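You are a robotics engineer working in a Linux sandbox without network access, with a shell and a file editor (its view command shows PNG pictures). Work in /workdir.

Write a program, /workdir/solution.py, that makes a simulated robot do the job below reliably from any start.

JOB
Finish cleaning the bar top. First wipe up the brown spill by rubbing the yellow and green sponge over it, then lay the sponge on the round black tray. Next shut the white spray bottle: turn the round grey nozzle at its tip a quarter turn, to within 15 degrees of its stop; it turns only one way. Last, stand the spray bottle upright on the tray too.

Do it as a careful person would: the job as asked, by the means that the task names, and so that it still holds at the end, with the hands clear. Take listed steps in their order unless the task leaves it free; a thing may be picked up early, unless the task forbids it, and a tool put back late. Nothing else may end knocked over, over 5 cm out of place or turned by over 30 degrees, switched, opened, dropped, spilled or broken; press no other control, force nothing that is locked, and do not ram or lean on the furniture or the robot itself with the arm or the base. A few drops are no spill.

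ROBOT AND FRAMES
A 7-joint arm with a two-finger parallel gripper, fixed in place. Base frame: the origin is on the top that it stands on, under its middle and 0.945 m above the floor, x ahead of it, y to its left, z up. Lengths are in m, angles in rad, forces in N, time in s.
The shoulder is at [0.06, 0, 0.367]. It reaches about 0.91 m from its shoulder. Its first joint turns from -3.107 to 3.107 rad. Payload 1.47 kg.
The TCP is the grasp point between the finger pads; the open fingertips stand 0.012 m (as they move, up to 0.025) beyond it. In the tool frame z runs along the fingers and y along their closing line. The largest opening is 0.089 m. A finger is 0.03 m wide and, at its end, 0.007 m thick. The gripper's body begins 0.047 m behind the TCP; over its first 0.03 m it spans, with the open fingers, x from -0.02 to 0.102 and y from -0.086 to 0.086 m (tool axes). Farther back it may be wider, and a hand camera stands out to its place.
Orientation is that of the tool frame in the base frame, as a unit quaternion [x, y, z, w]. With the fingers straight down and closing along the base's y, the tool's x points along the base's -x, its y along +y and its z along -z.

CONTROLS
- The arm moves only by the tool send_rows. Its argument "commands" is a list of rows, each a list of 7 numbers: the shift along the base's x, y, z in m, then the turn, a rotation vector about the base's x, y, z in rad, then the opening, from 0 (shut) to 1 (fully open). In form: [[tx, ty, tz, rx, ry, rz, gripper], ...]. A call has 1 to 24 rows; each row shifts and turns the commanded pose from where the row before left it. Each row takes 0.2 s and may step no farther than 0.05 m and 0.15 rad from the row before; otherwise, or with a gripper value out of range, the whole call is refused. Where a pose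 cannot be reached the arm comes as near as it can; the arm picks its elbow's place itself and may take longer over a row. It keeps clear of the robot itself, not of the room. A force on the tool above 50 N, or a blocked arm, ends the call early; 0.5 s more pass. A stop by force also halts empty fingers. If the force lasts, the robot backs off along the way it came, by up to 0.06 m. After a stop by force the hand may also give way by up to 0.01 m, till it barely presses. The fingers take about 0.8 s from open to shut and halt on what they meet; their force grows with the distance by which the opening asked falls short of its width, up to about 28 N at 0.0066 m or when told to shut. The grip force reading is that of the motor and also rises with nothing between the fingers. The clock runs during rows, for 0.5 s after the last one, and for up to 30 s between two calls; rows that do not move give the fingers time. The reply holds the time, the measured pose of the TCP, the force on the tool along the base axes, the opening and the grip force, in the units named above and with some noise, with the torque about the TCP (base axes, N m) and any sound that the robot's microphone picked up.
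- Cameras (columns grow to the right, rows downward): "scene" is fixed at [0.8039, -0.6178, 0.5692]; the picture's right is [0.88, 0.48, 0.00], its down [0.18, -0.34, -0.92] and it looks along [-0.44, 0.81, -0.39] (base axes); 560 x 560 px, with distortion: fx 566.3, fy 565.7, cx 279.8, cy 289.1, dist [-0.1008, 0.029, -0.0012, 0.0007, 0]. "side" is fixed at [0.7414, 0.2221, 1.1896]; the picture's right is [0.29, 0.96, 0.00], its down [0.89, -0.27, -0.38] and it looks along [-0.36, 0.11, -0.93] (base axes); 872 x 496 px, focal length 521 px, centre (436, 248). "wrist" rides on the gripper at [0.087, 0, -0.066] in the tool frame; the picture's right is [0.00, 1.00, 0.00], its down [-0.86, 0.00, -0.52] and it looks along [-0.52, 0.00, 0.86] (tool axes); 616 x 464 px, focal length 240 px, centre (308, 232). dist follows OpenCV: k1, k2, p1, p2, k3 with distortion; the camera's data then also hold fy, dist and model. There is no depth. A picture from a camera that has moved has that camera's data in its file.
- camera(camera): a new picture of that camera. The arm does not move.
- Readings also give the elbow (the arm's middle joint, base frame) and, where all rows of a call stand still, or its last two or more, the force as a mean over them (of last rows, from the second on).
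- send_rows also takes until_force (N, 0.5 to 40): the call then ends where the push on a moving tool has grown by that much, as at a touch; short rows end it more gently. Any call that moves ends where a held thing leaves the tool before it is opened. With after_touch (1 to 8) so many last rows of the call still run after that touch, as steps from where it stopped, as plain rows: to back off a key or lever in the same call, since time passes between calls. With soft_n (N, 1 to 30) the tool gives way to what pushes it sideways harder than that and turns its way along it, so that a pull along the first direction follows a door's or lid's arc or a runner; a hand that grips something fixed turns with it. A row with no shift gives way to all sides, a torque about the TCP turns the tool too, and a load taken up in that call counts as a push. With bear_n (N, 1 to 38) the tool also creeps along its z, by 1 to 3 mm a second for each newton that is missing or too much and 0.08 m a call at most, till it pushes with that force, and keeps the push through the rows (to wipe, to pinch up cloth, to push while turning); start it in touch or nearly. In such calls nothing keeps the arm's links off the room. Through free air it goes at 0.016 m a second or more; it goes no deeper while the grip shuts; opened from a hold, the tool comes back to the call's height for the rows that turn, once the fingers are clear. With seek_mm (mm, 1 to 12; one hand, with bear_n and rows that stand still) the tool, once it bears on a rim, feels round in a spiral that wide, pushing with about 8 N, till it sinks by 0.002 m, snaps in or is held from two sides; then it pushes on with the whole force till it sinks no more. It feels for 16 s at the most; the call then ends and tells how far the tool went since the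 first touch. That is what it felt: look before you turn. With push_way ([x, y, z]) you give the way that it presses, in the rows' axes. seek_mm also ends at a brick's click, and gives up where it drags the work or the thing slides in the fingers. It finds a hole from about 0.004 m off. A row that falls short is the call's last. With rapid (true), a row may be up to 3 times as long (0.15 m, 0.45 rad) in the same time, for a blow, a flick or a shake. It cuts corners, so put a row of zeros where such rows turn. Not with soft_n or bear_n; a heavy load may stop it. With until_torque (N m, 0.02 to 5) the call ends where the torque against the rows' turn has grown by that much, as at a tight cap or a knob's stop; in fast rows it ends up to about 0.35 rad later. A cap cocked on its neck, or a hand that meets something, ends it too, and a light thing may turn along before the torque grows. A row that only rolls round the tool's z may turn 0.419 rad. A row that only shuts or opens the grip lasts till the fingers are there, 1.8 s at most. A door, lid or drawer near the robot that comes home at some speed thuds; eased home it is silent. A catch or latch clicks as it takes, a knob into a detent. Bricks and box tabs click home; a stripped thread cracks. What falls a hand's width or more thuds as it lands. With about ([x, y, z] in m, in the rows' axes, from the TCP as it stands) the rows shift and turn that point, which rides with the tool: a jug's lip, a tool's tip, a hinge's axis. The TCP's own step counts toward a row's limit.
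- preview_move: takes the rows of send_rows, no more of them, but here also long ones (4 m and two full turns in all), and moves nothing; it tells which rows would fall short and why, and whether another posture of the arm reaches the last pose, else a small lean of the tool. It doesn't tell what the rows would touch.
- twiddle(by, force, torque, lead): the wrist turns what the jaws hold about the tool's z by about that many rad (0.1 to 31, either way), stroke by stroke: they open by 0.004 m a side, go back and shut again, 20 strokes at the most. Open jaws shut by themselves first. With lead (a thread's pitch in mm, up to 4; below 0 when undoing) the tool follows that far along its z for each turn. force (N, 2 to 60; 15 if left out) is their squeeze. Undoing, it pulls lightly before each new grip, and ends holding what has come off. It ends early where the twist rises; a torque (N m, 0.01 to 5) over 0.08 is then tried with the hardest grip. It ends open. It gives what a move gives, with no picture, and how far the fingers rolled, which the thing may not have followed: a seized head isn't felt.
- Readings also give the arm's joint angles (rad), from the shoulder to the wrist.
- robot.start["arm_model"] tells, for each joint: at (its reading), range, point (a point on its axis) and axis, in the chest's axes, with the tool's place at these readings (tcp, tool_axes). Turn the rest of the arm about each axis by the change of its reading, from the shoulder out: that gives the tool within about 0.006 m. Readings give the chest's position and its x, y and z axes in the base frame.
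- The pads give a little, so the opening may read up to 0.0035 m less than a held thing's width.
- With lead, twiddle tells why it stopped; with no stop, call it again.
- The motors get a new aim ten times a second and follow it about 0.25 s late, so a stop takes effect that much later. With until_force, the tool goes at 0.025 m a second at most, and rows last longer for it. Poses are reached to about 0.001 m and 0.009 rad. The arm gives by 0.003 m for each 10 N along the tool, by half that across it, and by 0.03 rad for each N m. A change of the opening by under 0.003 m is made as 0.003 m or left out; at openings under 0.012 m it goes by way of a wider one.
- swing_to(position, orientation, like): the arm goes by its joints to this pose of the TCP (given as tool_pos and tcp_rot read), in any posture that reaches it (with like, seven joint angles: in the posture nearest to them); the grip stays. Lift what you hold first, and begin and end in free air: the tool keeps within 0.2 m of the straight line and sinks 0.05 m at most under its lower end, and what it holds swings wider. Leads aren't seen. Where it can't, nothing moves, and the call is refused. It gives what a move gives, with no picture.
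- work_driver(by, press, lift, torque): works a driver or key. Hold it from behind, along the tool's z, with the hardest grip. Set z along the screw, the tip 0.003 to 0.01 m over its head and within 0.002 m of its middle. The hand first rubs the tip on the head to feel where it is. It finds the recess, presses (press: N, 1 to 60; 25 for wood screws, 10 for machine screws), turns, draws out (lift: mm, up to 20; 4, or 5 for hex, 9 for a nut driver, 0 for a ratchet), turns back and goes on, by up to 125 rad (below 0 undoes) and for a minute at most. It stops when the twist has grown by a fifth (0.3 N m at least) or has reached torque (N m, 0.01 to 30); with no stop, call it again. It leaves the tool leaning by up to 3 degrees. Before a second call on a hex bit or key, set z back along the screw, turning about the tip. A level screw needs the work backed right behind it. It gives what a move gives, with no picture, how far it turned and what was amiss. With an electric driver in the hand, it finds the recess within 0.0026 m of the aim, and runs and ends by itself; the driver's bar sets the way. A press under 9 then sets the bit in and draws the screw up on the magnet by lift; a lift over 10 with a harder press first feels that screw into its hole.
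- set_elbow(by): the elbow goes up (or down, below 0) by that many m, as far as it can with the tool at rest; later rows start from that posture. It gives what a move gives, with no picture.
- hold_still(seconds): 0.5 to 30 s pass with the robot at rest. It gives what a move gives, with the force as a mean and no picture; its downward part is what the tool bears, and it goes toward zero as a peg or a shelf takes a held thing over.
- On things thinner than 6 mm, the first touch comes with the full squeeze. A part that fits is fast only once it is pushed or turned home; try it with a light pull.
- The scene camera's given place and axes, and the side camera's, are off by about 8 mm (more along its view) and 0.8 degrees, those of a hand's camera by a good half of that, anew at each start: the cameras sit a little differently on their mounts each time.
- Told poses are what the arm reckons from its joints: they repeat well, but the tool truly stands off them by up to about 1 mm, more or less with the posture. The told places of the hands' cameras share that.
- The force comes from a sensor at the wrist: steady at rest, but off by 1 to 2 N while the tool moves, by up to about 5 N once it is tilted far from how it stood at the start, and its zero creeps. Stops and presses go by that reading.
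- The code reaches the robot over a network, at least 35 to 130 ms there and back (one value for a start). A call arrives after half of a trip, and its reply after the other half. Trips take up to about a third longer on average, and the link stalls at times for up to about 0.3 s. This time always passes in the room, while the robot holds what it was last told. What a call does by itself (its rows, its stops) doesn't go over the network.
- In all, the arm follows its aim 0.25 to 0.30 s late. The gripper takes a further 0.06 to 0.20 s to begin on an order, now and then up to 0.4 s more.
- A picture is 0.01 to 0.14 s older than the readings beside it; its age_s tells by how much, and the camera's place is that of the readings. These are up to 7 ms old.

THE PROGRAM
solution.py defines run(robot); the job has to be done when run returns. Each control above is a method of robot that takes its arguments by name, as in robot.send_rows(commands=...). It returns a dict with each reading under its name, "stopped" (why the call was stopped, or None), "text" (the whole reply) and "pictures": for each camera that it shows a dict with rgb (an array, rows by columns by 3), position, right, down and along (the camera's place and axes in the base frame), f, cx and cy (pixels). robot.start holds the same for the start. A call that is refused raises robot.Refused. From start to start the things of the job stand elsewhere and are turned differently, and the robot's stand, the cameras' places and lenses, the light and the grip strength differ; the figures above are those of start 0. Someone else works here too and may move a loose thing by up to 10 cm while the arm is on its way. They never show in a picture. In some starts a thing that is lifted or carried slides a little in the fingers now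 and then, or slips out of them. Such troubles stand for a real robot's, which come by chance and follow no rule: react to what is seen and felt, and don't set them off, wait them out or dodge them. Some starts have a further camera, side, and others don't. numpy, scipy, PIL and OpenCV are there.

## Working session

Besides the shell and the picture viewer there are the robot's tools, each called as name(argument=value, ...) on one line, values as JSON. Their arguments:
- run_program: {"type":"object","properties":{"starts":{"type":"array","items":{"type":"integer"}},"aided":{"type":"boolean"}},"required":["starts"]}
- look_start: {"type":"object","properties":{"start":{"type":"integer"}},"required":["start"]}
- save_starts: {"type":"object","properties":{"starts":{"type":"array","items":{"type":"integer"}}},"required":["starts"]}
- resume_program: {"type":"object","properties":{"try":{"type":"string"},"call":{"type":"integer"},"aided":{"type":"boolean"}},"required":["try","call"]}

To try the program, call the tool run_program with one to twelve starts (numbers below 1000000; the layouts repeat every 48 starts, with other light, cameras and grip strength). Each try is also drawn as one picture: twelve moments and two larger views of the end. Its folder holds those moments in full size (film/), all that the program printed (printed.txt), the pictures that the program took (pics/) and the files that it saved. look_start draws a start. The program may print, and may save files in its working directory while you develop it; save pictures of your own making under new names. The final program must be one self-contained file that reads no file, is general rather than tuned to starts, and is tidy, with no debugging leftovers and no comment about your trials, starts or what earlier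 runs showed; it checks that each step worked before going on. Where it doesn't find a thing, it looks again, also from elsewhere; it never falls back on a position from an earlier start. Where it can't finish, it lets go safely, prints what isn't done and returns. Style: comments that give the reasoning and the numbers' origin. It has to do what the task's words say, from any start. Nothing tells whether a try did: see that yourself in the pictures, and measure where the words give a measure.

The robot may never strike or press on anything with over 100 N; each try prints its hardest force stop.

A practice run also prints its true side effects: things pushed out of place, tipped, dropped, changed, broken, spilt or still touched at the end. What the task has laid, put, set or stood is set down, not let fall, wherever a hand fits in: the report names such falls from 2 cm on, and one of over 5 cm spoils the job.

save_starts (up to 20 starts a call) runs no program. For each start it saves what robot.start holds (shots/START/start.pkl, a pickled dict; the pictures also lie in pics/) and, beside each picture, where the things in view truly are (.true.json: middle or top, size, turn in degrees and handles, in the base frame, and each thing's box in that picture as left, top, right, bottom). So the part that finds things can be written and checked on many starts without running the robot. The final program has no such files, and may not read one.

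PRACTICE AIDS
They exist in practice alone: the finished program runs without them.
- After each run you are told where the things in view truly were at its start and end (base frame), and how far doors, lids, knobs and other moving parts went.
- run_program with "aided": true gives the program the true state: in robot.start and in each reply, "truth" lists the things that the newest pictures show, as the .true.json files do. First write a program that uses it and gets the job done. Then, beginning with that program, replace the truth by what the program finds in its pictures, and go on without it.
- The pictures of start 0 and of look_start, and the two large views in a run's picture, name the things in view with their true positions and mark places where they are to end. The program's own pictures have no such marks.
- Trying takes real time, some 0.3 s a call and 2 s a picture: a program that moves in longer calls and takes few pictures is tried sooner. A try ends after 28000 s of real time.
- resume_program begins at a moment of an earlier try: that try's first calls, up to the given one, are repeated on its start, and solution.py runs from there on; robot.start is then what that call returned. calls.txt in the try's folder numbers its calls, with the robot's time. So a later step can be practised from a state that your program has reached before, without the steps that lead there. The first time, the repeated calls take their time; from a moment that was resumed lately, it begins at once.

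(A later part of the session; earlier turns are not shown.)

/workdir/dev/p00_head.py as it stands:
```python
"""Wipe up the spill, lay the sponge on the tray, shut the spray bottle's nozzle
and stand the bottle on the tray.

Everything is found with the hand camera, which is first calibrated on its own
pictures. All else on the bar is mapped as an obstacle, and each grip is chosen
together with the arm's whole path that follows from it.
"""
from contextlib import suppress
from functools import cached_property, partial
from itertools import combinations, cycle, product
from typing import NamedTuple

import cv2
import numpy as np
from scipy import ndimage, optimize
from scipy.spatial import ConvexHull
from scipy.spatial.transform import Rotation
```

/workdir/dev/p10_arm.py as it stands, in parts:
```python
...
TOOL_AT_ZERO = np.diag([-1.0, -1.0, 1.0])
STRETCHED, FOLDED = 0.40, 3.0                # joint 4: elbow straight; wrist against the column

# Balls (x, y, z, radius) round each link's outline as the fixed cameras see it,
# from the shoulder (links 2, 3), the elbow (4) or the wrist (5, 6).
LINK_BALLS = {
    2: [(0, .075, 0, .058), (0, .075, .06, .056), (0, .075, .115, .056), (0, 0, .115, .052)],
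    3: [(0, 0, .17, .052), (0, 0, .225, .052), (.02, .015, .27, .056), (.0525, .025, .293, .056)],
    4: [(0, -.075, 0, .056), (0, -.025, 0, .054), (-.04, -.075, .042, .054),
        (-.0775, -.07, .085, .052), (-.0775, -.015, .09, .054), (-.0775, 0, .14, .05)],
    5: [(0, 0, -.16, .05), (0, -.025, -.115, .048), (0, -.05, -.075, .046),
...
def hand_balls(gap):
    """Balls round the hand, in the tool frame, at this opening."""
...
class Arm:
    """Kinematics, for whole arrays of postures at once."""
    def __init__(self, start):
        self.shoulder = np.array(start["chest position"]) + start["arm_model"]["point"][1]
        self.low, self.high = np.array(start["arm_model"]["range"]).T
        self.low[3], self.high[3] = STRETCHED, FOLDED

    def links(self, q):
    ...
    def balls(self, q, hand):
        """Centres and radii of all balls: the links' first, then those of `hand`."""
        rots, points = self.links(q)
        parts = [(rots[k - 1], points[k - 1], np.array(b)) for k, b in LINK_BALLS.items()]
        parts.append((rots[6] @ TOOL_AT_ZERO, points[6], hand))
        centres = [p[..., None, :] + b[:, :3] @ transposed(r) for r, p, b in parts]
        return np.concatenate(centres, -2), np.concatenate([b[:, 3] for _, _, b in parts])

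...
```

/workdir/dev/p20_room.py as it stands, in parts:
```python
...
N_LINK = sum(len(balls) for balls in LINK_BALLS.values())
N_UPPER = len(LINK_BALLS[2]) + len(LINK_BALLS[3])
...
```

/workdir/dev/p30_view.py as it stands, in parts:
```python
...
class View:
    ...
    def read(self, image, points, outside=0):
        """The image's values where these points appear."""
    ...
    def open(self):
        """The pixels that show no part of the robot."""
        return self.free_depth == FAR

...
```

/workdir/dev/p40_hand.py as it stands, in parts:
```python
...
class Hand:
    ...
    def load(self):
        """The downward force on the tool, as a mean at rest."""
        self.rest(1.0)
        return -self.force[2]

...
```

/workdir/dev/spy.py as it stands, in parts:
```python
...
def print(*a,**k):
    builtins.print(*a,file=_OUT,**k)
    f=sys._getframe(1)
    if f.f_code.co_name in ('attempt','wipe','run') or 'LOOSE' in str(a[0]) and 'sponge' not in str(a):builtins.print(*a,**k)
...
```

```bash
cd /workdir/dev; cat > selfc.py <<'E'
import pickle,glob,numpy as np,sys
src=''.join(open(f).read()+'\n' for f in 'p00_head.py p10_arm.py p20_room.py'.split())
exec(src)
np.set_printoptions(precision=3,suppress=True,linewidth=200)
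st=pickle.load(open('../runs/032_start211/log.pkl','rb'))['start']
arm=Arm(st);print(arm.low,arm.high)
def selfd(q,gap=.058):
    c,r=arm.balls(np.array(q,float),hand_balls(gap))
    n5=N_LINK-len(LINK_BALLS[6])
    fore=slice(N_UPPER,n5)
    d=np.linalg.norm(c[N_LINK:,None]-c[None,fore],axis=-1)-r[N_LINK:,None]-r[None,fore]
    d2=np.linalg.norm(c[n5:,None]-c[None,:N_UPPER],axis=-1)-r[n5:,None]-r[None,:N_UPPER]
    return round(d.min(),3),np.unravel_index(d.argmin(),d.shape),round(d2.min(),3)
for q in ([-1.854,-1.433,1.9,2.727,2.166,2.757,-2.805],[-1.916,-1.499,2.016,2.683,2.294,2.869,-2.805],[0.64,1.347,1.062,1.842,-2.336,2.391,2.431],[0.396,1.203,0.287,0.814,0.182,2.295,-2.68]):
    print(q,selfd(q))
for q6 in (2.2,2.4,2.6,2.7,2.8,2.9,3.0,-1.2,-1.4):
    print(q6,[selfd([0,0,0,1.5,0,q6,q7])[0] for q7 in np.linspace(-3,3,13)])
E
OMP_NUM_THREADS=1 python selfc.py; grep -n "plan plan_carry" ../runs/032_start239/spy.txt | tail -3 | cut -c1-200; grep -n "plan plan_carry" ../runs/032_start211/spy.txt | head -3| cut -c1-200;  sed -n 236,256p ../runs/032_start211/spy.txt | cut -c1-200
```

```text
[-3.054 -2.025 -3.054  0.4   -3.054 -1.658 -3.054] [3.054 2.059 3.054 3.    3.054 3.107 3.054]
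[-1.854, -1.433, 1.9, 2.727, 2.166, 2.757, -2.805] (np.float64(-0.014), (np.int64(6), np.int64(6)), np.float64(0.097))
[-1.916, -1.499, 2.016, 2.683, 2.294, 2.869, -2.805] (np.float64(-0.03), (np.int64(6), np.int64(6)), np.float64(0.109))
[0.64, 1.347, 1.062, 1.842, -2.336, 2.391, 2.431] (np.float64(0.051), (np.int64(5), np.int64(7)), np.float64(0.226))
[0.396, 1.203, 0.287, 0.814, 0.182, 2.295, -2.68] (np.float64(0.061), (np.int64(6), np.int64(6)), np.float64(0.15))
2.2 [np.float64(0.063), np.float64(0.064), np.float64(0.063), np.float64(0.065), np.float64(0.07), np.float64(0.073), np.float64(0.068), np.float64(0.064), np.float64(0.063), np.float64(0.065), np.float64(0.068), np.float64(0.069), np.float64(0.061)]
2.4 [np.float64(0.036), np.float64(0.056), np.float64(0.055), np.float64(0.056), np.float64(0.062), np.float64(0.069), np.float64(0.065), np.float64(0.059), np.float64(0.055), np.float64(0.056), np.float64(0.06), np.float64(0.047), np.float64(0.036)]
2.6 [np.float64(0.005), np.float64(0.027), np.float64(0.037), np.float64(0.037), np.float64(0.041), np.float64(0.049), np.float64(0.051), np.float64(0.043), np.float64(0.038), np.float64(0.036), np.float64(0.04), np.float64(0.025), np.float64(0.005)]
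2.7 [np.float64(-0.011), np.float64(0.013), np.float64(0.026), np.float64(0.023), np.float64(0.031), np.float64(0.039), np.float64(0.04), np.float64(0.032), np.float64(0.026), np.float64(0.023), np.float64(0.029), np.float64(0.013), np.float64(-0.011)]
2.8 [np.float64(-0.027), np.float64(0.0), np.float64(0.014), np.float64(0.007), np.float64(0.02), np.float64(0.028), np.float64(0.029), np.float64(0.021), np.float64(0.015), np.float64(0.007), np.float64(0.015), np.float64(0.0), np.float64(-0.027)]
2.9 [np.float64(-0.043), np.float64(-0.012), np.float64(-0.0), np.float64(-0.009), np.float64(0.005), np.float64(0.017), np.float64(0.018), np.float64(0.009), np.float64(0.004), np.float64(-0.009), np.float64(-0.0), np.float64(-0.012), np.float64(-0.043)]
3.0 [np.float64(-0.057), np.float64(-0.021), np.float64(-0.015), np.float64(-0.025), np.float64(-0.009), np.float64(0.005), np.float64(0.006), np.float64(-0.002), np.float64(-0.009), np.float64(-0.025), np.float64(-0.015), np.float64(-0.021), np.float64(-0.057)]
-1.2 [np.float64(0.067), np.float64(0.064), np.float64(0.063), np.float64(0.065), np.float64(0.07), np.float64(0.073), np.float64(0.068), np.float64(0.064), np.float64(0.063), np.float64(0.065), np.float64(0.068), np.float64(0.073), np.float64(0.069)]
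-1.4 [np.float64(0.062), np.float64(0.063), np.float64(0.063), np.float64(0.065), np.float64(0.065), np.float64(0.063), np.float64(0.062), np.float64(0.063), np.float64(0.063), np.float64(0.065), np.float64(0.066), np.float64(0.063), np.float64(0.062)]
186:    plan plan_carry 66 None 0.1s
187:    plan plan_carry 66 None 0.1s
277:    plan plan_carry 1848 (140, 0.055, array([-2.098, -0.558,  2.571,  2.464,  2.304,  1.555, -2.805])) 2.3s
230:    plan plan_carry 1848 (1387, 0.03, array([ 0.247,  1.542,  1.232,  2.734, -2.338,  2.847,  2.68 ])) 2.8s
290:    plan plan_carry 1848 (1542, 0.033, array([-1.854, -1.433,  1.9  ,  2.727,  2.166,  2.757, -2.805])) 2.4s
342:    plan plan_carry 1848 (780, 0.023, array([ 0.396,  1.203,  0.287,  0.814,  0.182,  2.295, -2.68 ])) 3.7s
197 move_bottle<stand_bottle<attempt swing_to t 293.4 [0.3803, -0.2308, 0.8223] F [-0.4, 0.9, -0.2] M [0.01, 0.03, 0.07] gap 0.058 0.0 dq 0.001  
198 move_bottle<stand_bottle<attempt swing_to t 294.4 [0.3693, -0.2315, 0.8079] F [-0.4, 0.9, -0.2] M [0.02, 0.04, 0.07] gap 0.058 0.1 dq 0.002  
199 move_bottle<stand_bottle<attempt swing_to t 295.3 [0.4045, -0.2219, 0.78] F [-0.3, 0.7, 0.0] M [0.01, 0.03, 0.03] gap 0.058 0.1 dq 0.001  
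200 move_bottle<stand_bottle<attempt swing_to t 296.4 [0.4367, -0.2076, 0.7473] F [-0.2, 1.0, 0.0] M [0.03, 0.02, 0.02] gap 0.058 0.0 dq 0.002  
201 move_bottle<stand_bottle<attempt swing_to t 297.4 [0.4646, -0.1892, 0.7109] F [-0.8, 0.7, -0.3] M [-0.01, 0.07, 0.06] gap 0.058 0.0 dq 0.002  
202 move_bottle<stand_bottle<attempt swing_to t 298.4 [0.4875, -0.1672, 0.6712] F [-0.3, 1.0, 0.0] M [0.03, 0.04, 0.0] gap 0.058 0.1 dq 0.003  
203 move_bottle<stand_bottle<attempt swing_to t 299.5 [0.5038, -0.1426, 0.629] F [-0.3, 0.9, 0.0] M [0.03, 0.03, -0.03] gap 0.058 0.1 dq 0.001  
204 move_bottle<stand_bottle<attempt swing_to t 300.6 [0.5154, -0.1151, 0.5852] F [-0.3, 0.6, 0.0] M [0.01, 0.04, -0.04] gap 0.058 0.0 dq 0.001  
205 move_bottle<stand_bottle<attempt swing_to t 301.6 [0.5194, -0.0864, 0.5401] F [-0.5, 0.8, -0.4] M [-0.05, 0.02, -0.04] gap 0.058 0.1 dq 0.002  
206 move_bottle<stand_bottle<attempt swing_to t 302.6 [0.5177, -0.0581, 0.4944] F [-0.1, 0.6, 0.2] M [0.03, 0.03, -0.09] gap 0.058 0.0 dq 0.002  
207 move_bottle<stand_bottle<attempt swing_to t 304.5 [0.3208, 0.1033, 0.1914] F [0.1, 0.3, 0.1] M [0.0, 0.04, -0.07] gap 0.058 0.0 dq 0.002  
208 move_bottle<stand_bottle<attempt swing_to t 305.9 [0.3143, 0.029, 0.1703] F [-0.3, 0.7, 0.0] M [-0.03, 0.01, -0.08] gap 0.058 0.0 dq 0.003  
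209 move_bottle<stand_bottle<attempt swing_to t 307.2 [0.317, 0.0564, 0.1631] F [-0.3, 0.5, 0.2] M [0.01, 0.03, -0.1] gap 0.058 0.1 dq 0.018  
210 move_bottle<stand_bottle<attempt swing_to t 308.6 [0.3512, 0.0904, 0.2053] F [-0.3, 0.9, -0.4] M [-0.08, -0.02, -0.13] gap 0.058 0.1 dq 0.025  
211 move_bottle<stand_bottle<attempt swing_to t 309.7 [0.2912, 0.1562, 0.19] F [0.0, 0.6, 0.0] M [-0.01, 0.03, -0.16] gap 0.058 0.0 dq 0.026  
212 move_bottle<stand_bottle<attempt swing_to t 310.6 [0.2704, 0.1668, 0.1633] F [-0.2, 0.6, 0.2] M [0.0, 0.04, -0.13] gap 0.058 0.1 dq 0.025  
stand_bottle: swing_to was refused: it found no way there; nothing moved
    plan look_from 192 (66, 0.055, array([-0.078,  0.734,  2.075,  2.137, -0.993,  2.036,  2.556])) 0.3s
213 look_from<overview<map_room swing_to t 312.3 [0.2539, 0.2292, 0.2071] F [-0.1, 0.6, 0.2] M [-0.01, 0.04, -0.14] gap 0.058 0.2 dq 0.024  
214 look_from<overview<map_room swing_to t 313.2 [0.249, 0.2452, 0.2253] F [0.4, 0.5, -0.2] M [-0.02, 0.02, -0.16] gap 0.058 0.0 dq 0.023  
215 look_from<overview<map_room swing_to t 314.1 [0.2291, 0.2798, 0.267] F [-0.1, 0.6, 0.3] M [-0.01, 0.07, -0.14] gap 0.058 0.1 dq 0.004  
```

```bash
cd /workdir/dev; cat >> selfc.py <<'E'
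L=pickle.load(open('../runs/032_start239/log.pkl','rb'))['log']
for l in L[40:50]:print(l['n'],l['who'],np.array(l['q']),selfd(l['q']))
import itertools
res=[]
for f in sorted(glob.glob('../runs/0[12]*/log.pkl'))+sorted(glob.glob('../runs/03*/log.pkl')):
    try:L=pickle.load(open(f,'rb'))['log']
    except Exception as e:continue
    for l in L:
        if 'q' in l:res.append((selfd(l['q'],l['gap'])[0],f[8:22],l['who'],np.array(l['q'])))
res.sort(key=lambda r:r[0])
print(len(res))
for r in res[:25]:print(r)
E
OMP_NUM_THREADS=1 python selfc.py | tail -38; cat mc2.py
```

```text
-1.2 [np.float64(0.067), np.float64(0.064), np.float64(0.063), np.float64(0.065), np.float64(0.07), np.float64(0.073), np.float64(0.068), np.float64(0.064), np.float64(0.063), np.float64(0.065), np.float64(0.068), np.float64(0.073), np.float64(0.069)]
-1.4 [np.float64(0.062), np.float64(0.063), np.float64(0.063), np.float64(0.065), np.float64(0.065), np.float64(0.063), np.float64(0.062), np.float64(0.063), np.float64(0.063), np.float64(0.065), np.float64(0.066), np.float64(0.063), np.float64(0.062)]
225 slide<carry_bottle<move_bottle [-1.899 -0.469  2.466  2.393  2.435  1.358 -2.683] (np.float64(0.065), (np.int64(1), np.int64(10)), np.float64(0.2))
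228 slide<carry_bottle<move_bottle [-1.929 -0.445  2.457  2.436  2.487  1.351 -2.71 ] (np.float64(0.065), (np.int64(1), np.int64(10)), np.float64(0.191))
231 slide<carry_bottle<move_bottle [-1.936 -0.436  2.421  2.464  2.524  1.349 -2.709] (np.float64(0.065), (np.int64(1), np.int64(10)), np.float64(0.183))
234 slide<carry_bottle<move_bottle [-1.969 -0.419  2.417  2.487  2.569  1.326 -2.733] (np.float64(0.065), (np.int64(1), np.int64(10)), np.float64(0.177))
237 slide<carry_bottle<move_bottle [-1.974 -0.422  2.384  2.505  2.62   1.326 -2.735] (np.float64(0.065), (np.int64(1), np.int64(10)), np.float64(0.17))
248 leave_neck<let_go<move_bottle [-2.079 -0.586  2.403  2.484  2.847  1.381 -2.717] (np.float64(0.065), (np.int64(1), np.int64(10)), np.float64(0.172))
252 leave_neck<let_go<move_bottle [-2.07  -0.585  2.395  2.52   2.845  1.407 -2.728] (np.float64(0.065), (np.int64(1), np.int64(10)), np.float64(0.163))
256 leave_neck<let_go<move_bottle [-2.079 -0.609  2.405  2.52   2.857  1.436 -2.723] (np.float64(0.065), (np.int64(1), np.int64(10)), np.float64(0.164))
268 look_from<overview<map_room [-1.682 -0.37   1.178  1.81   0.986  1.717 -1.89 ] (np.float64(0.064), (np.int64(1), np.int64(10)), np.float64(0.247))
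271 look_from<overview<map_room [-1.684 -0.709  1.662  1.368  0.698  1.66  -2.049] (np.float64(0.063), (np.int64(1), np.int64(10)), np.float64(0.246))
3734
(np.float64(0.003), '019_start25/lo', 'bottle_in_place<stand_bottle<attempt', array([-1.81 , -1.454,  1.95 ,  1.033,  0.922,  2.648,  2.8  ]))
(np.float64(0.005), '017_start217/l', 'bottle_in_place<stand_bottle<attempt', array([-1.792, -1.447,  1.948,  1.051,  0.911,  2.634,  2.787]))
(np.float64(0.005), '019_start227/l', 'bottle_in_place<stand_bottle<attempt', array([-2.621, -1.34 ,  1.78 ,  2.779,  1.988,  2.623, -2.838]))
(np.float64(0.014), '017_start219/l', 'bottle_in_place<stand_bottle<attempt', array([-2.117, -1.377,  2.07 ,  1.307,  0.831,  2.583,  2.777]))
(np.float64(0.015), '017_start221/l', 'bottle_in_place<stand_bottle<attempt', array([-1.995, -1.344,  2.007,  1.599,  0.948,  2.567,  2.789]))
(np.float64(0.015), '019_start216/l', 'bottle_in_place<stand_bottle<attempt', array([-1.766, -1.393,  2.023,  1.115,  0.815,  2.574,  2.772]))
(np.float64(0.018), '015_start212/l', 'bottle_in_place<stand_bottle<attempt', array([-2.168, -1.379,  2.225,  0.867,  0.599,  2.552,  2.777]))
(np.float64(0.018), '024_start235/l', 'bottle_in_place<stand_bottle<attempt', array([-1.841, -1.408,  1.951,  1.604,  0.888,  2.595,  2.662]))
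(np.float64(0.019), '021_start1003/', 'bottle_in_place<stand_bottle<attempt', array([-1.84 , -1.408,  1.944,  1.623,  0.899,  2.588,  2.658]))
(np.float64(0.019), '022_start1003/', 'bottle_in_place<stand_bottle<attempt', array([-1.84 , -1.403,  1.946,  1.63 ,  0.897,  2.59 ,  2.655]))
(np.float64(0.019), '025_start1003/', 'bottle_in_place<stand_bottle<attempt', array([-1.841, -1.403,  1.951,  1.62 ,  0.888,  2.588,  2.658]))
(np.float64(0.025), '021_start1004/', 'look_from<overview<map_room', array([-1.827, -1.419,  0.909,  0.937,  1.196,  2.576,  2.564]))
(np.float64(0.025), '022_start1003/', 'bottle_in_place<stand_bottle<attempt', array([-1.991, -1.421,  1.911,  0.955,  0.789,  2.545,  2.658]))
(np.float64(0.028), '023_start228/l', 'bottle_in_place<stand_bottle<attempt', array([-1.84 , -1.382,  2.29 ,  0.824,  0.415,  2.508,  2.674]))
(np.float64(0.03), '022_start1003/', 'leave_neck<let_go<attempt', array([-1.871, -1.452,  2.037,  1.19 ,  0.606,  2.539,  2.522]))
(np.float64(0.034), '021_start1004/', 'look_from<overview<<lambda>', array([-1.798, -1.203,  0.56 ,  1.936,  0.833,  2.545,  2.424]))
(np.float64(0.035), '014_start110/l', 'look_from<study_bottle<read_nozzle', array([ 0.716,  1.244,  1.587,  2.121, -0.908,  2.615, -1.831]))
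(np.float64(0.036), '022_start1003/', 'leave_neck<let_go<attempt', array([-1.798, -1.422,  2.032,  1.314,  0.571,  2.503,  2.487]))
(np.float64(0.038), '022_start1003/', 'look_from<study_bottle<stand_bottle', array([-1.627, -1.52 ,  0.848,  2.314,  1.267,  2.604,  1.922]))
(np.float64(0.04), '014_start110/l', 'bottle_in_place<stand_bottle<attempt', array([-1.792, -1.459,  2.129,  1.229,  0.421,  2.491,  2.428]))
(np.float64(0.04), '022_start1003/', 'look_from<overview<map_room', array([-2.423, -1.124,  1.651,  1.227,  1.087,  2.553,  2.311]))
(np.float64(0.042), '017_start220/l', 'bottle_in_place<stand_bottle<attempt', array([-1.822, -1.429,  2.152,  1.276,  0.407,  2.461,  2.442]))
(np.float64(0.042), '020_start1011/', 'bottle_in_place<stand_bottle<attempt', array([ 0.782,  1.363, -0.632,  1.   ,  0.054,  2.421,  2.567]))
(np.float64(0.042), '021_start1011/', 'bottle_in_place<stand_bottle<attempt', array([ 0.796,  1.374, -0.658,  0.995,  0.068,  2.423,  2.548]))
(np.float64(0.042), '023_start231/l', 'bottle_in_place<stand_bottle<attempt', array([-1.712, -1.333,  2.452,  1.115,  0.155,  2.409,  2.583]))
src=open('mc.py').read();exec(src[:src.index("if __name__")])
def trial(A,room,rng):
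    J=job(A,room);room.sponge=Thing(J.sponge_places()[rng.choice(3)][0],rng.uniform(0,3));room.shunned=np.zeros((0,7));out=[];J.spill=SPILL[None]
    def mv(c):
        try:room.route(np.array([np.arctan2(*room.bottle.place[1::-1]),-.2,0,1.9,0,1.3,0]),c.posture,Stage(NECK_GAP))
        except Trouble:room.shunned=np.vstack([room.shunned,c.posture]);raise
        pos,rot=c.path[-1];own=rot@c.grip[1].T;yaw=np.arctan2(own[1,0],own[0,0]);b=J.resting(Thing(pos-turn(EZ,yaw)@c.grip[0],yaw))
        out.append('%.3f->%s'%(c.clearance,'tray' if J.on_tray(b) else '%s %+d'%(np.round(b.place[:2],2),np.degrees(wrap(yaw-room.bottle.yaw)))));room.bottle=b
    J.move_bottle=mv;t=time.time()
    for k in range(5):
        try:J.stand_bottle();break
        except Trouble as e:out.append('FAIL '+str(e)[:12])
    return ' | '.join(out)+' %.0fs'%(time.time()-t)
d=sys.argv[1];A,room,T=world(d);rng=np.random.default_rng(int(sys.argv[3]))
bar=Thing(room.tray.place,np.radians(T['round tray']['yaw']));SPILL=bar.to_base([-.03,-.31,0]);n=0
while n<int(sys.argv[2]):
    own,room.bottle=sample(rng,room,T)
    if len(sys.argv)>4 and not(own[0]<.21 and 55<own[2]<110):continue
    n+=1;print(d[-4:],n,np.round(own,2),np.round(room.bottle.place[:2],3),round(np.degrees(room.bottle.yaw)),'|',trial(A,room,rng),flush=True)
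```

```bash
cd /workdir/dev; python - <<'E'
s=open('p10_arm.py').read()
s=s.replace('''STRETCHED, FOLDED = 0.40, 3.0                # joint 4: elbow straight; wrist against the column
''','''STRETCHED, FOLDED = 0.40, 3.0                # joint 4: elbow straight; wrist against the column
BENT_BACK = 2.78                             # joint 6: hand camera against the forearm
''')
s=s.replace('''        self.low[3], self.high[3] = STRETCHED, FOLDED
''','''        self.low[3], self.high[3], self.high[5] = STRETCHED, FOLDED, BENT_BACK
''')
open('p10_arm.py','w').write(s)
E
cat mc.py | head -50; ls -d ../runs/03[0-2]*; grep -n "mc2" ~/.bash_history 2>/dev/null | tail
```

```text
# Monte Carlo of the bottle plans on logged maps: python mc.py run n seed
exec(open('/workdir/dev/pv.py').read())
exec(open('/workdir/dev/p40_hand.py').read()+'\n'+open('/workdir/dev/p50_job.py').read())
class Done(Exception):pass
class Stub:
    gap=NOZZLE_GAP
    def grip(s,g):s.gap=g
    def travel(s,q,stage=None):
        s.room.route(s.posture,q,Stage(s.gap));raise Done
def world(d):
    A,M,V=loadrun(d);room=Room(A);f='/workdir/runs/%s/map.pkl'%d
    if not os.path.exists(f):
        v=V[:14];room.tray=find_tray(v);room.bottle=find_bottle(v);room.sponge=find_sponge(v,room.tray);sp=find_spill(V[:10])
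        pickle.dump((tuple(room.tray),map_clutter(v,room,sp)),open(f,'wb'))
    t,room.clutter=pickle.load(open(f,'rb'));room.tray=Thing(*t)
    return A,room,{'round tray':{'yaw':float(os.environ['YAW'])}} if 'YAW' in os.environ else V[0].T
def job(A,room):
    J=Job.__new__(Job);J.arm,J.room,J.hand=A,room,Stub();J.hand.room=room;J.see_tray=lambda:None;J.study_bottle=lambda t:None
    J.hand.posture=np.array([np.arctan2(*room.bottle.place[1::-1]),-.2,0,1.9,0,1.3,0]);return J
def sample(rng,room,T):
    bar=Thing(room.tray.place,np.radians(T['round tray']['yaw']))
    while True:
        own=rng.uniform([.14,-.385,20],[.36,-.215,160]);b=Thing(bar.to_base([*own[:2],0]),bar.yaw+np.radians(own[2]))
        c=b.to_base(BOTTLE_BALLS[:,:3])
        if (box_distance(c,*PLATE)-BOTTLE_BALLS[:,3]).min()>.002 and level_distance(b.place,[.06,0,0])<.86:return own,b
if __name__=='__main__':
    d=sys.argv[1];A,room,T=world(d);rng=np.random.default_rng(int(sys.argv[3]));last=[]
    _p=Room.plan
    def p(s,*a):
        r=_p(s,*a);last.append(r);return r
    Room.plan=p
    for n in range(int(sys.argv[2])):
        own,room.bottle=sample(rng,room,T);J=job(A,room);room.sponge=Thing(J.sponge_places()[rng.choice(3)][0],rng.uniform(0,3));out=[]
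        for f in (lambda:any(J.turn_nozzle(np.pi/2/k) for k in (1,2,3)),J.stand_bottle):
            last.clear();t=time.time()
            try:f();r='NONE'
            except Done:r='ok'
            except Trouble as e:r='FAIL '+str(e)[:12]
            out.append('%s %d %s'%(r,len(last),'%.3f'%last[-1].clearance if last and last[-1] else '-'))
        print(d[-4:],n,np.round(own,2),np.round(room.bottle.place[:2],3),round(np.degrees(room.bottle.yaw)),'|',' | '.join(out),flush=True)
../runs/030_start246
../runs/030_start247
../runs/030_start248
../runs/030_start249
../runs/030_start250
../runs/030_start251
../runs/031_start26414
../runs/031_start452656
../runs/031_start497009
../runs/031_start645516
../runs/031_start773725
../runs/031_start776559
../runs/032_start16
../runs/032_start211
../runs/032_start239
../runs/032_start452656
```

```bash
cd /workdir/dev; ls ../runs/*/map.pkl; for d in 032_start211 032_start239 032_start16 032_start452656; do python - <<E
import pickle
L=pickle.load(open('../runs/$d/log.pkl','rb'))['log']
print('$d',L[3]['truth'].get('round tray'),L[13]['truth'].get('spray bottle'))
E
done; (OMP_NUM_THREADS=1 timeout 500 python mc2.py 032_start211 12 1 hard > mcA.txt 2>&1 &  OMP_NUM_THREADS=1 timeout 500 python mc2.py 032_start239 25 2 > mcB.txt 2>&1; wait); cat mcA.txt mcB.txt
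```

```text
../runs/017_start222/map.pkl
../runs/019_start227/map.pkl
../runs/022_start1017/map.pkl
../runs/023_start228/map.pkl
../runs/023_start233/map.pkl
../runs/028_start1011/map.pkl
../runs/028_start1013/map.pkl
../runs/028_start211/map.pkl
../runs/028_start232/map.pkl
../runs/028_start239/map.pkl
032_start211 {'name': 'round tray', 'centre': [0.636, 0.212, 0.012], 'size': [0.35, 0.35, 0.024], 'yaw': -135.0, 'tilt': 0, 'foot_top_z': [0.0, 0.024]} {'name': 'spray bottle', 'centre': [0.33, 0.272, 0.135], 'size': [0.111, 0.058, 0.27], 'yaw': -61.0, 'tilt': 0, 'foot_top_z': [0.0, 0.27]}
032_start239 {'name': 'round tray', 'centre': [0.636, 0.212, 0.012], 'size': [0.35, 0.35, 0.024], 'yaw': -135.0, 'tilt': 0, 'foot_top_z': [0.0, 0.024]} {'name': 'spray bottle', 'centre': [0.261, 0.363, 0.135], 'size': [0.111, 0.058, 0.27], 'yaw': -11.0, 'tilt': 0, 'foot_top_z': [0.0, 0.27]}
032_start16 {'name': 'round tray', 'centre': [0.636, 0.212, 0.012], 'size': [0.35, 0.35, 0.024], 'yaw': -135.0, 'tilt': 0, 'foot_top_z': [0.0, 0.024]} {'name': 'spray bottle', 'centre': [0.263, 0.318, 0.135], 'size': [0.111, 0.058, 0.27], 'yaw': -61.0, 'tilt': 0, 'foot_top_z': [0.0, 0.27]}
032_start452656 {'name': 'round tray', 'centre': [0.636, 0.212, 0.012], 'size': [0.35, 0.35, 0.024], 'yaw': -135.0, 'tilt': 0, 'foot_top_z': [0.0, 0.024]} {'name': 'spray bottle', 'centre': [0.263, 0.318, 0.135], 'size': [0.111, 0.058, 0.27], 'yaw': -61.0, 'tilt': 0, 'foot_top_z': [0.0, 0.27]}
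t211 1 [ 0.15 -0.26 95.34] [0.349 0.286] -40 | 0.031->tray 3s
t211 2 [  0.2   -0.35 109.51] [0.245 0.312] -25 | 0.039->tray 4s
t211 3 [ 0.18 -0.32 64.34] [0.282 0.311] -71 | 0.034->tray 4s
t211 4 [ 0.2  -0.37 56.09] [0.232 0.332] -79 | 0.037->tray 5s
t211 5 [ 0.16 -0.35 59.73] [0.27 0.34] -75 | 0.037->tray 4s
t211 6 [ 0.2  -0.25 93.59] [0.309 0.243] -41 | 0.047->tray 3s
t211 7 [ 0.17 -0.35 98.69] [0.27  0.335] -36 | 0.031->tray 3s
t211 8 [ 0.17 -0.26 58.68] [0.327 0.273] -76 | 0.037->tray 4s
t211 9 [ 0.19 -0.31 84.85] [0.279 0.298] -50 | 0.047->[0.44 0.45] -40 | 0.055->tray 19s
t211 10 [  0.16  -0.23 107.12] [0.361 0.257] -28 | 0.047->tray 3s
t211 11 [ 0.2  -0.29 98.04] [0.286 0.272] -37 | 0.039->tray 3s
t211 12 [  0.16  -0.34 100.69] [0.283 0.336] -34 | 0.042->[0.44 0.45] -40 | 0.055->tray 17s
t239 1 [  0.2   -0.33 133.99] [0.258 0.309] -1 | 0.055->tray 3s
t239 2 [ 0.2  -0.27 98.72] [0.299 0.263] -36 | 0.047->tray 3s
t239 3 [ 0.24 -0.27 79.19] [0.276 0.237] -56 | 0.052->tray 4s
t239 4 [ 0.29 -0.32 46.22] [0.204 0.232] -89 | 0.055->tray 4s
t239 5 [  0.25  -0.23 128.58] [0.29  0.199] -6 | 0.055->tray 3s
t239 6 [ 0.24 -0.27 35.01] [0.273 0.229] -100 | 0.048->tray 4s
t239 7 [  0.18  -0.23 115.17] [0.338 0.248] -20 | 0.055->tray 3s
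t239 8 [  0.23  -0.3  103.08] [0.262 0.26 ] -32 | 0.048->tray 4s
t239 9 [  0.24  -0.23 105.92] [0.302 0.21 ] -29 | 0.055->tray 3s
t239 10 [ 0.29 -0.33 93.2 ] [0.196 0.237] -42 | 0.055->tray 4s
t239 11 [  0.16  -0.38 118.27] [0.252 0.365] -17 | 0.031->tray 3s
t239 12 [ 0.27 -0.25 77.01] [0.263 0.201] -58 | 0.055->tray 4s
t239 13 [  0.18  -0.35 104.53] [0.258 0.337] -30 | 0.031->tray 3s
t239 14 [ 0.25 -0.28 90.56] [0.261 0.235] -44 | 0.055->tray 4s
t239 15 [  0.31  -0.29 106.42] [0.215 0.199] -29 | 0.055->tray 4s
t239 16 [ 0.19 -0.27 97.71] [0.31  0.267] -37 | 0.039->tray 3s
t239 17 [  0.21  -0.23 129.84] [0.328 0.228] -5 | 0.055->tray 3s
t239 18 [ 0.14 -0.24 35.45] [0.361 0.284] -100 | 0.046->tray 4s
t239 19 [ 0.15 -0.32 71.25] [0.302 0.331] -64 | 0.032->tray 4s
t239 20 [ 0.17 -0.35 81.67] [0.265 0.337] -53 | 0.047->[0.26 0.34] -40 | 0.041->tray 21s
t239 21 [  0.27  -0.34 147.35] [0.202 0.256] 12 | 0.047->tray 4s
t239 22 [  0.19  -0.29 127.89] [0.298 0.285] -7 | 0.053->tray 3s
t239 23 [  0.18  -0.31 113.62] [0.289 0.302] -21 | 0.047->tray 3s
t239 24 [ 0.28 -0.37 55.69] [0.178 0.279] -79 | 0.041->tray 5s
t239 25 [  0.22  -0.31 132.64] [0.256 0.272] -2 | 0.054->tray 3s
```

```bash
cd /workdir/dev; (OMP_NUM_THREADS=1 timeout 550 python mc2.py 032_start211 25 5 hard > mcA.txt 2>&1 &  OMP_NUM_THREADS=1 timeout 550 python mc.py 032_start239 60 7 > mcB.txt 2>&1; wait); cat mcA.txt | cut -d'|' -f2- | sort | uniq -c | sort -k2 | head -40; echo; cut -d'|' -f2 mcB.txt | sort | uniq -c
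```

```text
      1  0.030->tray 4s
      1  0.031->tray 5s
      2  0.037->tray 4s
      1  0.039->tray 3s
      1  0.039->tray 4s
      1  0.040->tray 4s
      1  0.042->[0.44 0.45] -40 | 0.055->tray 15s
      1  0.042->[0.44 0.45] -40 | 0.055->tray 16s
      1  0.042->[0.44 0.45] -40 | 0.055->tray 20s
      1  0.042->[0.44 0.45] -79 | 0.055->tray 18s
      1  0.043->[0.23 0.32] +40 | 0.047->tray 17s
      1  0.043->[0.44 0.45] +0 | 0.055->tray 17s
      1  0.045->[0.44 0.45] +40 | 0.047->tray 19s
      1  0.047->[0.27 0.28] -40 | 0.041->tray 22s
      1  0.047->[0.27 0.33] -40 | 0.041->tray 24s
      1  0.047->[0.44 0.45] -40 | 0.055->tray 15s
      1  0.047->[0.44 0.45] -40 | 0.055->tray 18s
      1  0.047->[0.44 0.45] -40 | 0.055->tray 26s
      1  0.048->[0.44 0.45] -40 | 0.055->tray 15s
      1  0.054->[0.24 0.31] -40 | 0.041->tray 23s
      1  0.055->[0.22 0.33] -40 | 0.041->tray 23s
      1  0.055->[0.24 0.32] -40 | 0.041->tray 25s
      1  0.055->[0.25 0.34] -40 | 0.041->tray 23s
      1  FAIL no free way  | 0.042->[0.23 0.34] +40 | 0.042->tray 29s

      1         ~^^
      1     try:f();r='NONE'
      1   File "/workdir/dev/mc.py", line 36, in <module>
      1   File "<string>", line 865, in plan_stop
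      1   File "<string>", line 886, in stand_bottle
      1  ok 1 0.054 
      1  ok 1 0.055 
      1 AttributeError: 'Job' object has no attribute 'spill'
      1 Traceback (most recent call last):
```

```bash
cd /workdir/dev; sed -i 's/for f in (lambda:any(J.turn_nozzle(np.pi\/2\/k) for k in (1,2,3)),J.stand_bottle):/for f in (lambda:any(J.turn_nozzle(np.pi\/2\/k) for k in (1,2,3)),):/' mc.py; (OMP_NUM_THREADS=1 timeout 550 python mc.py 032_start211 150 5 > mcA.txt 2>&1 &  OMP_NUM_THREADS=1 timeout 550 python mc.py 032_start239 150 7 > mcB.txt 2>&1; wait); cat mcA.txt mcB.txt | cut -d'|' -f2 | sort | uniq -c
```

```text
      1  FAIL no free way  1 0.055
      1  ok 1 0.028
      1  ok 1 0.040
      1  ok 1 0.041
      1  ok 1 0.047
      1  ok 1 0.048
      4  ok 1 0.050
      3  ok 1 0.051
      3  ok 1 0.052
      7  ok 1 0.053
     22  ok 1 0.054
    250  ok 1 0.055
      1  ok 2 0.053
      4  ok 2 0.055
```

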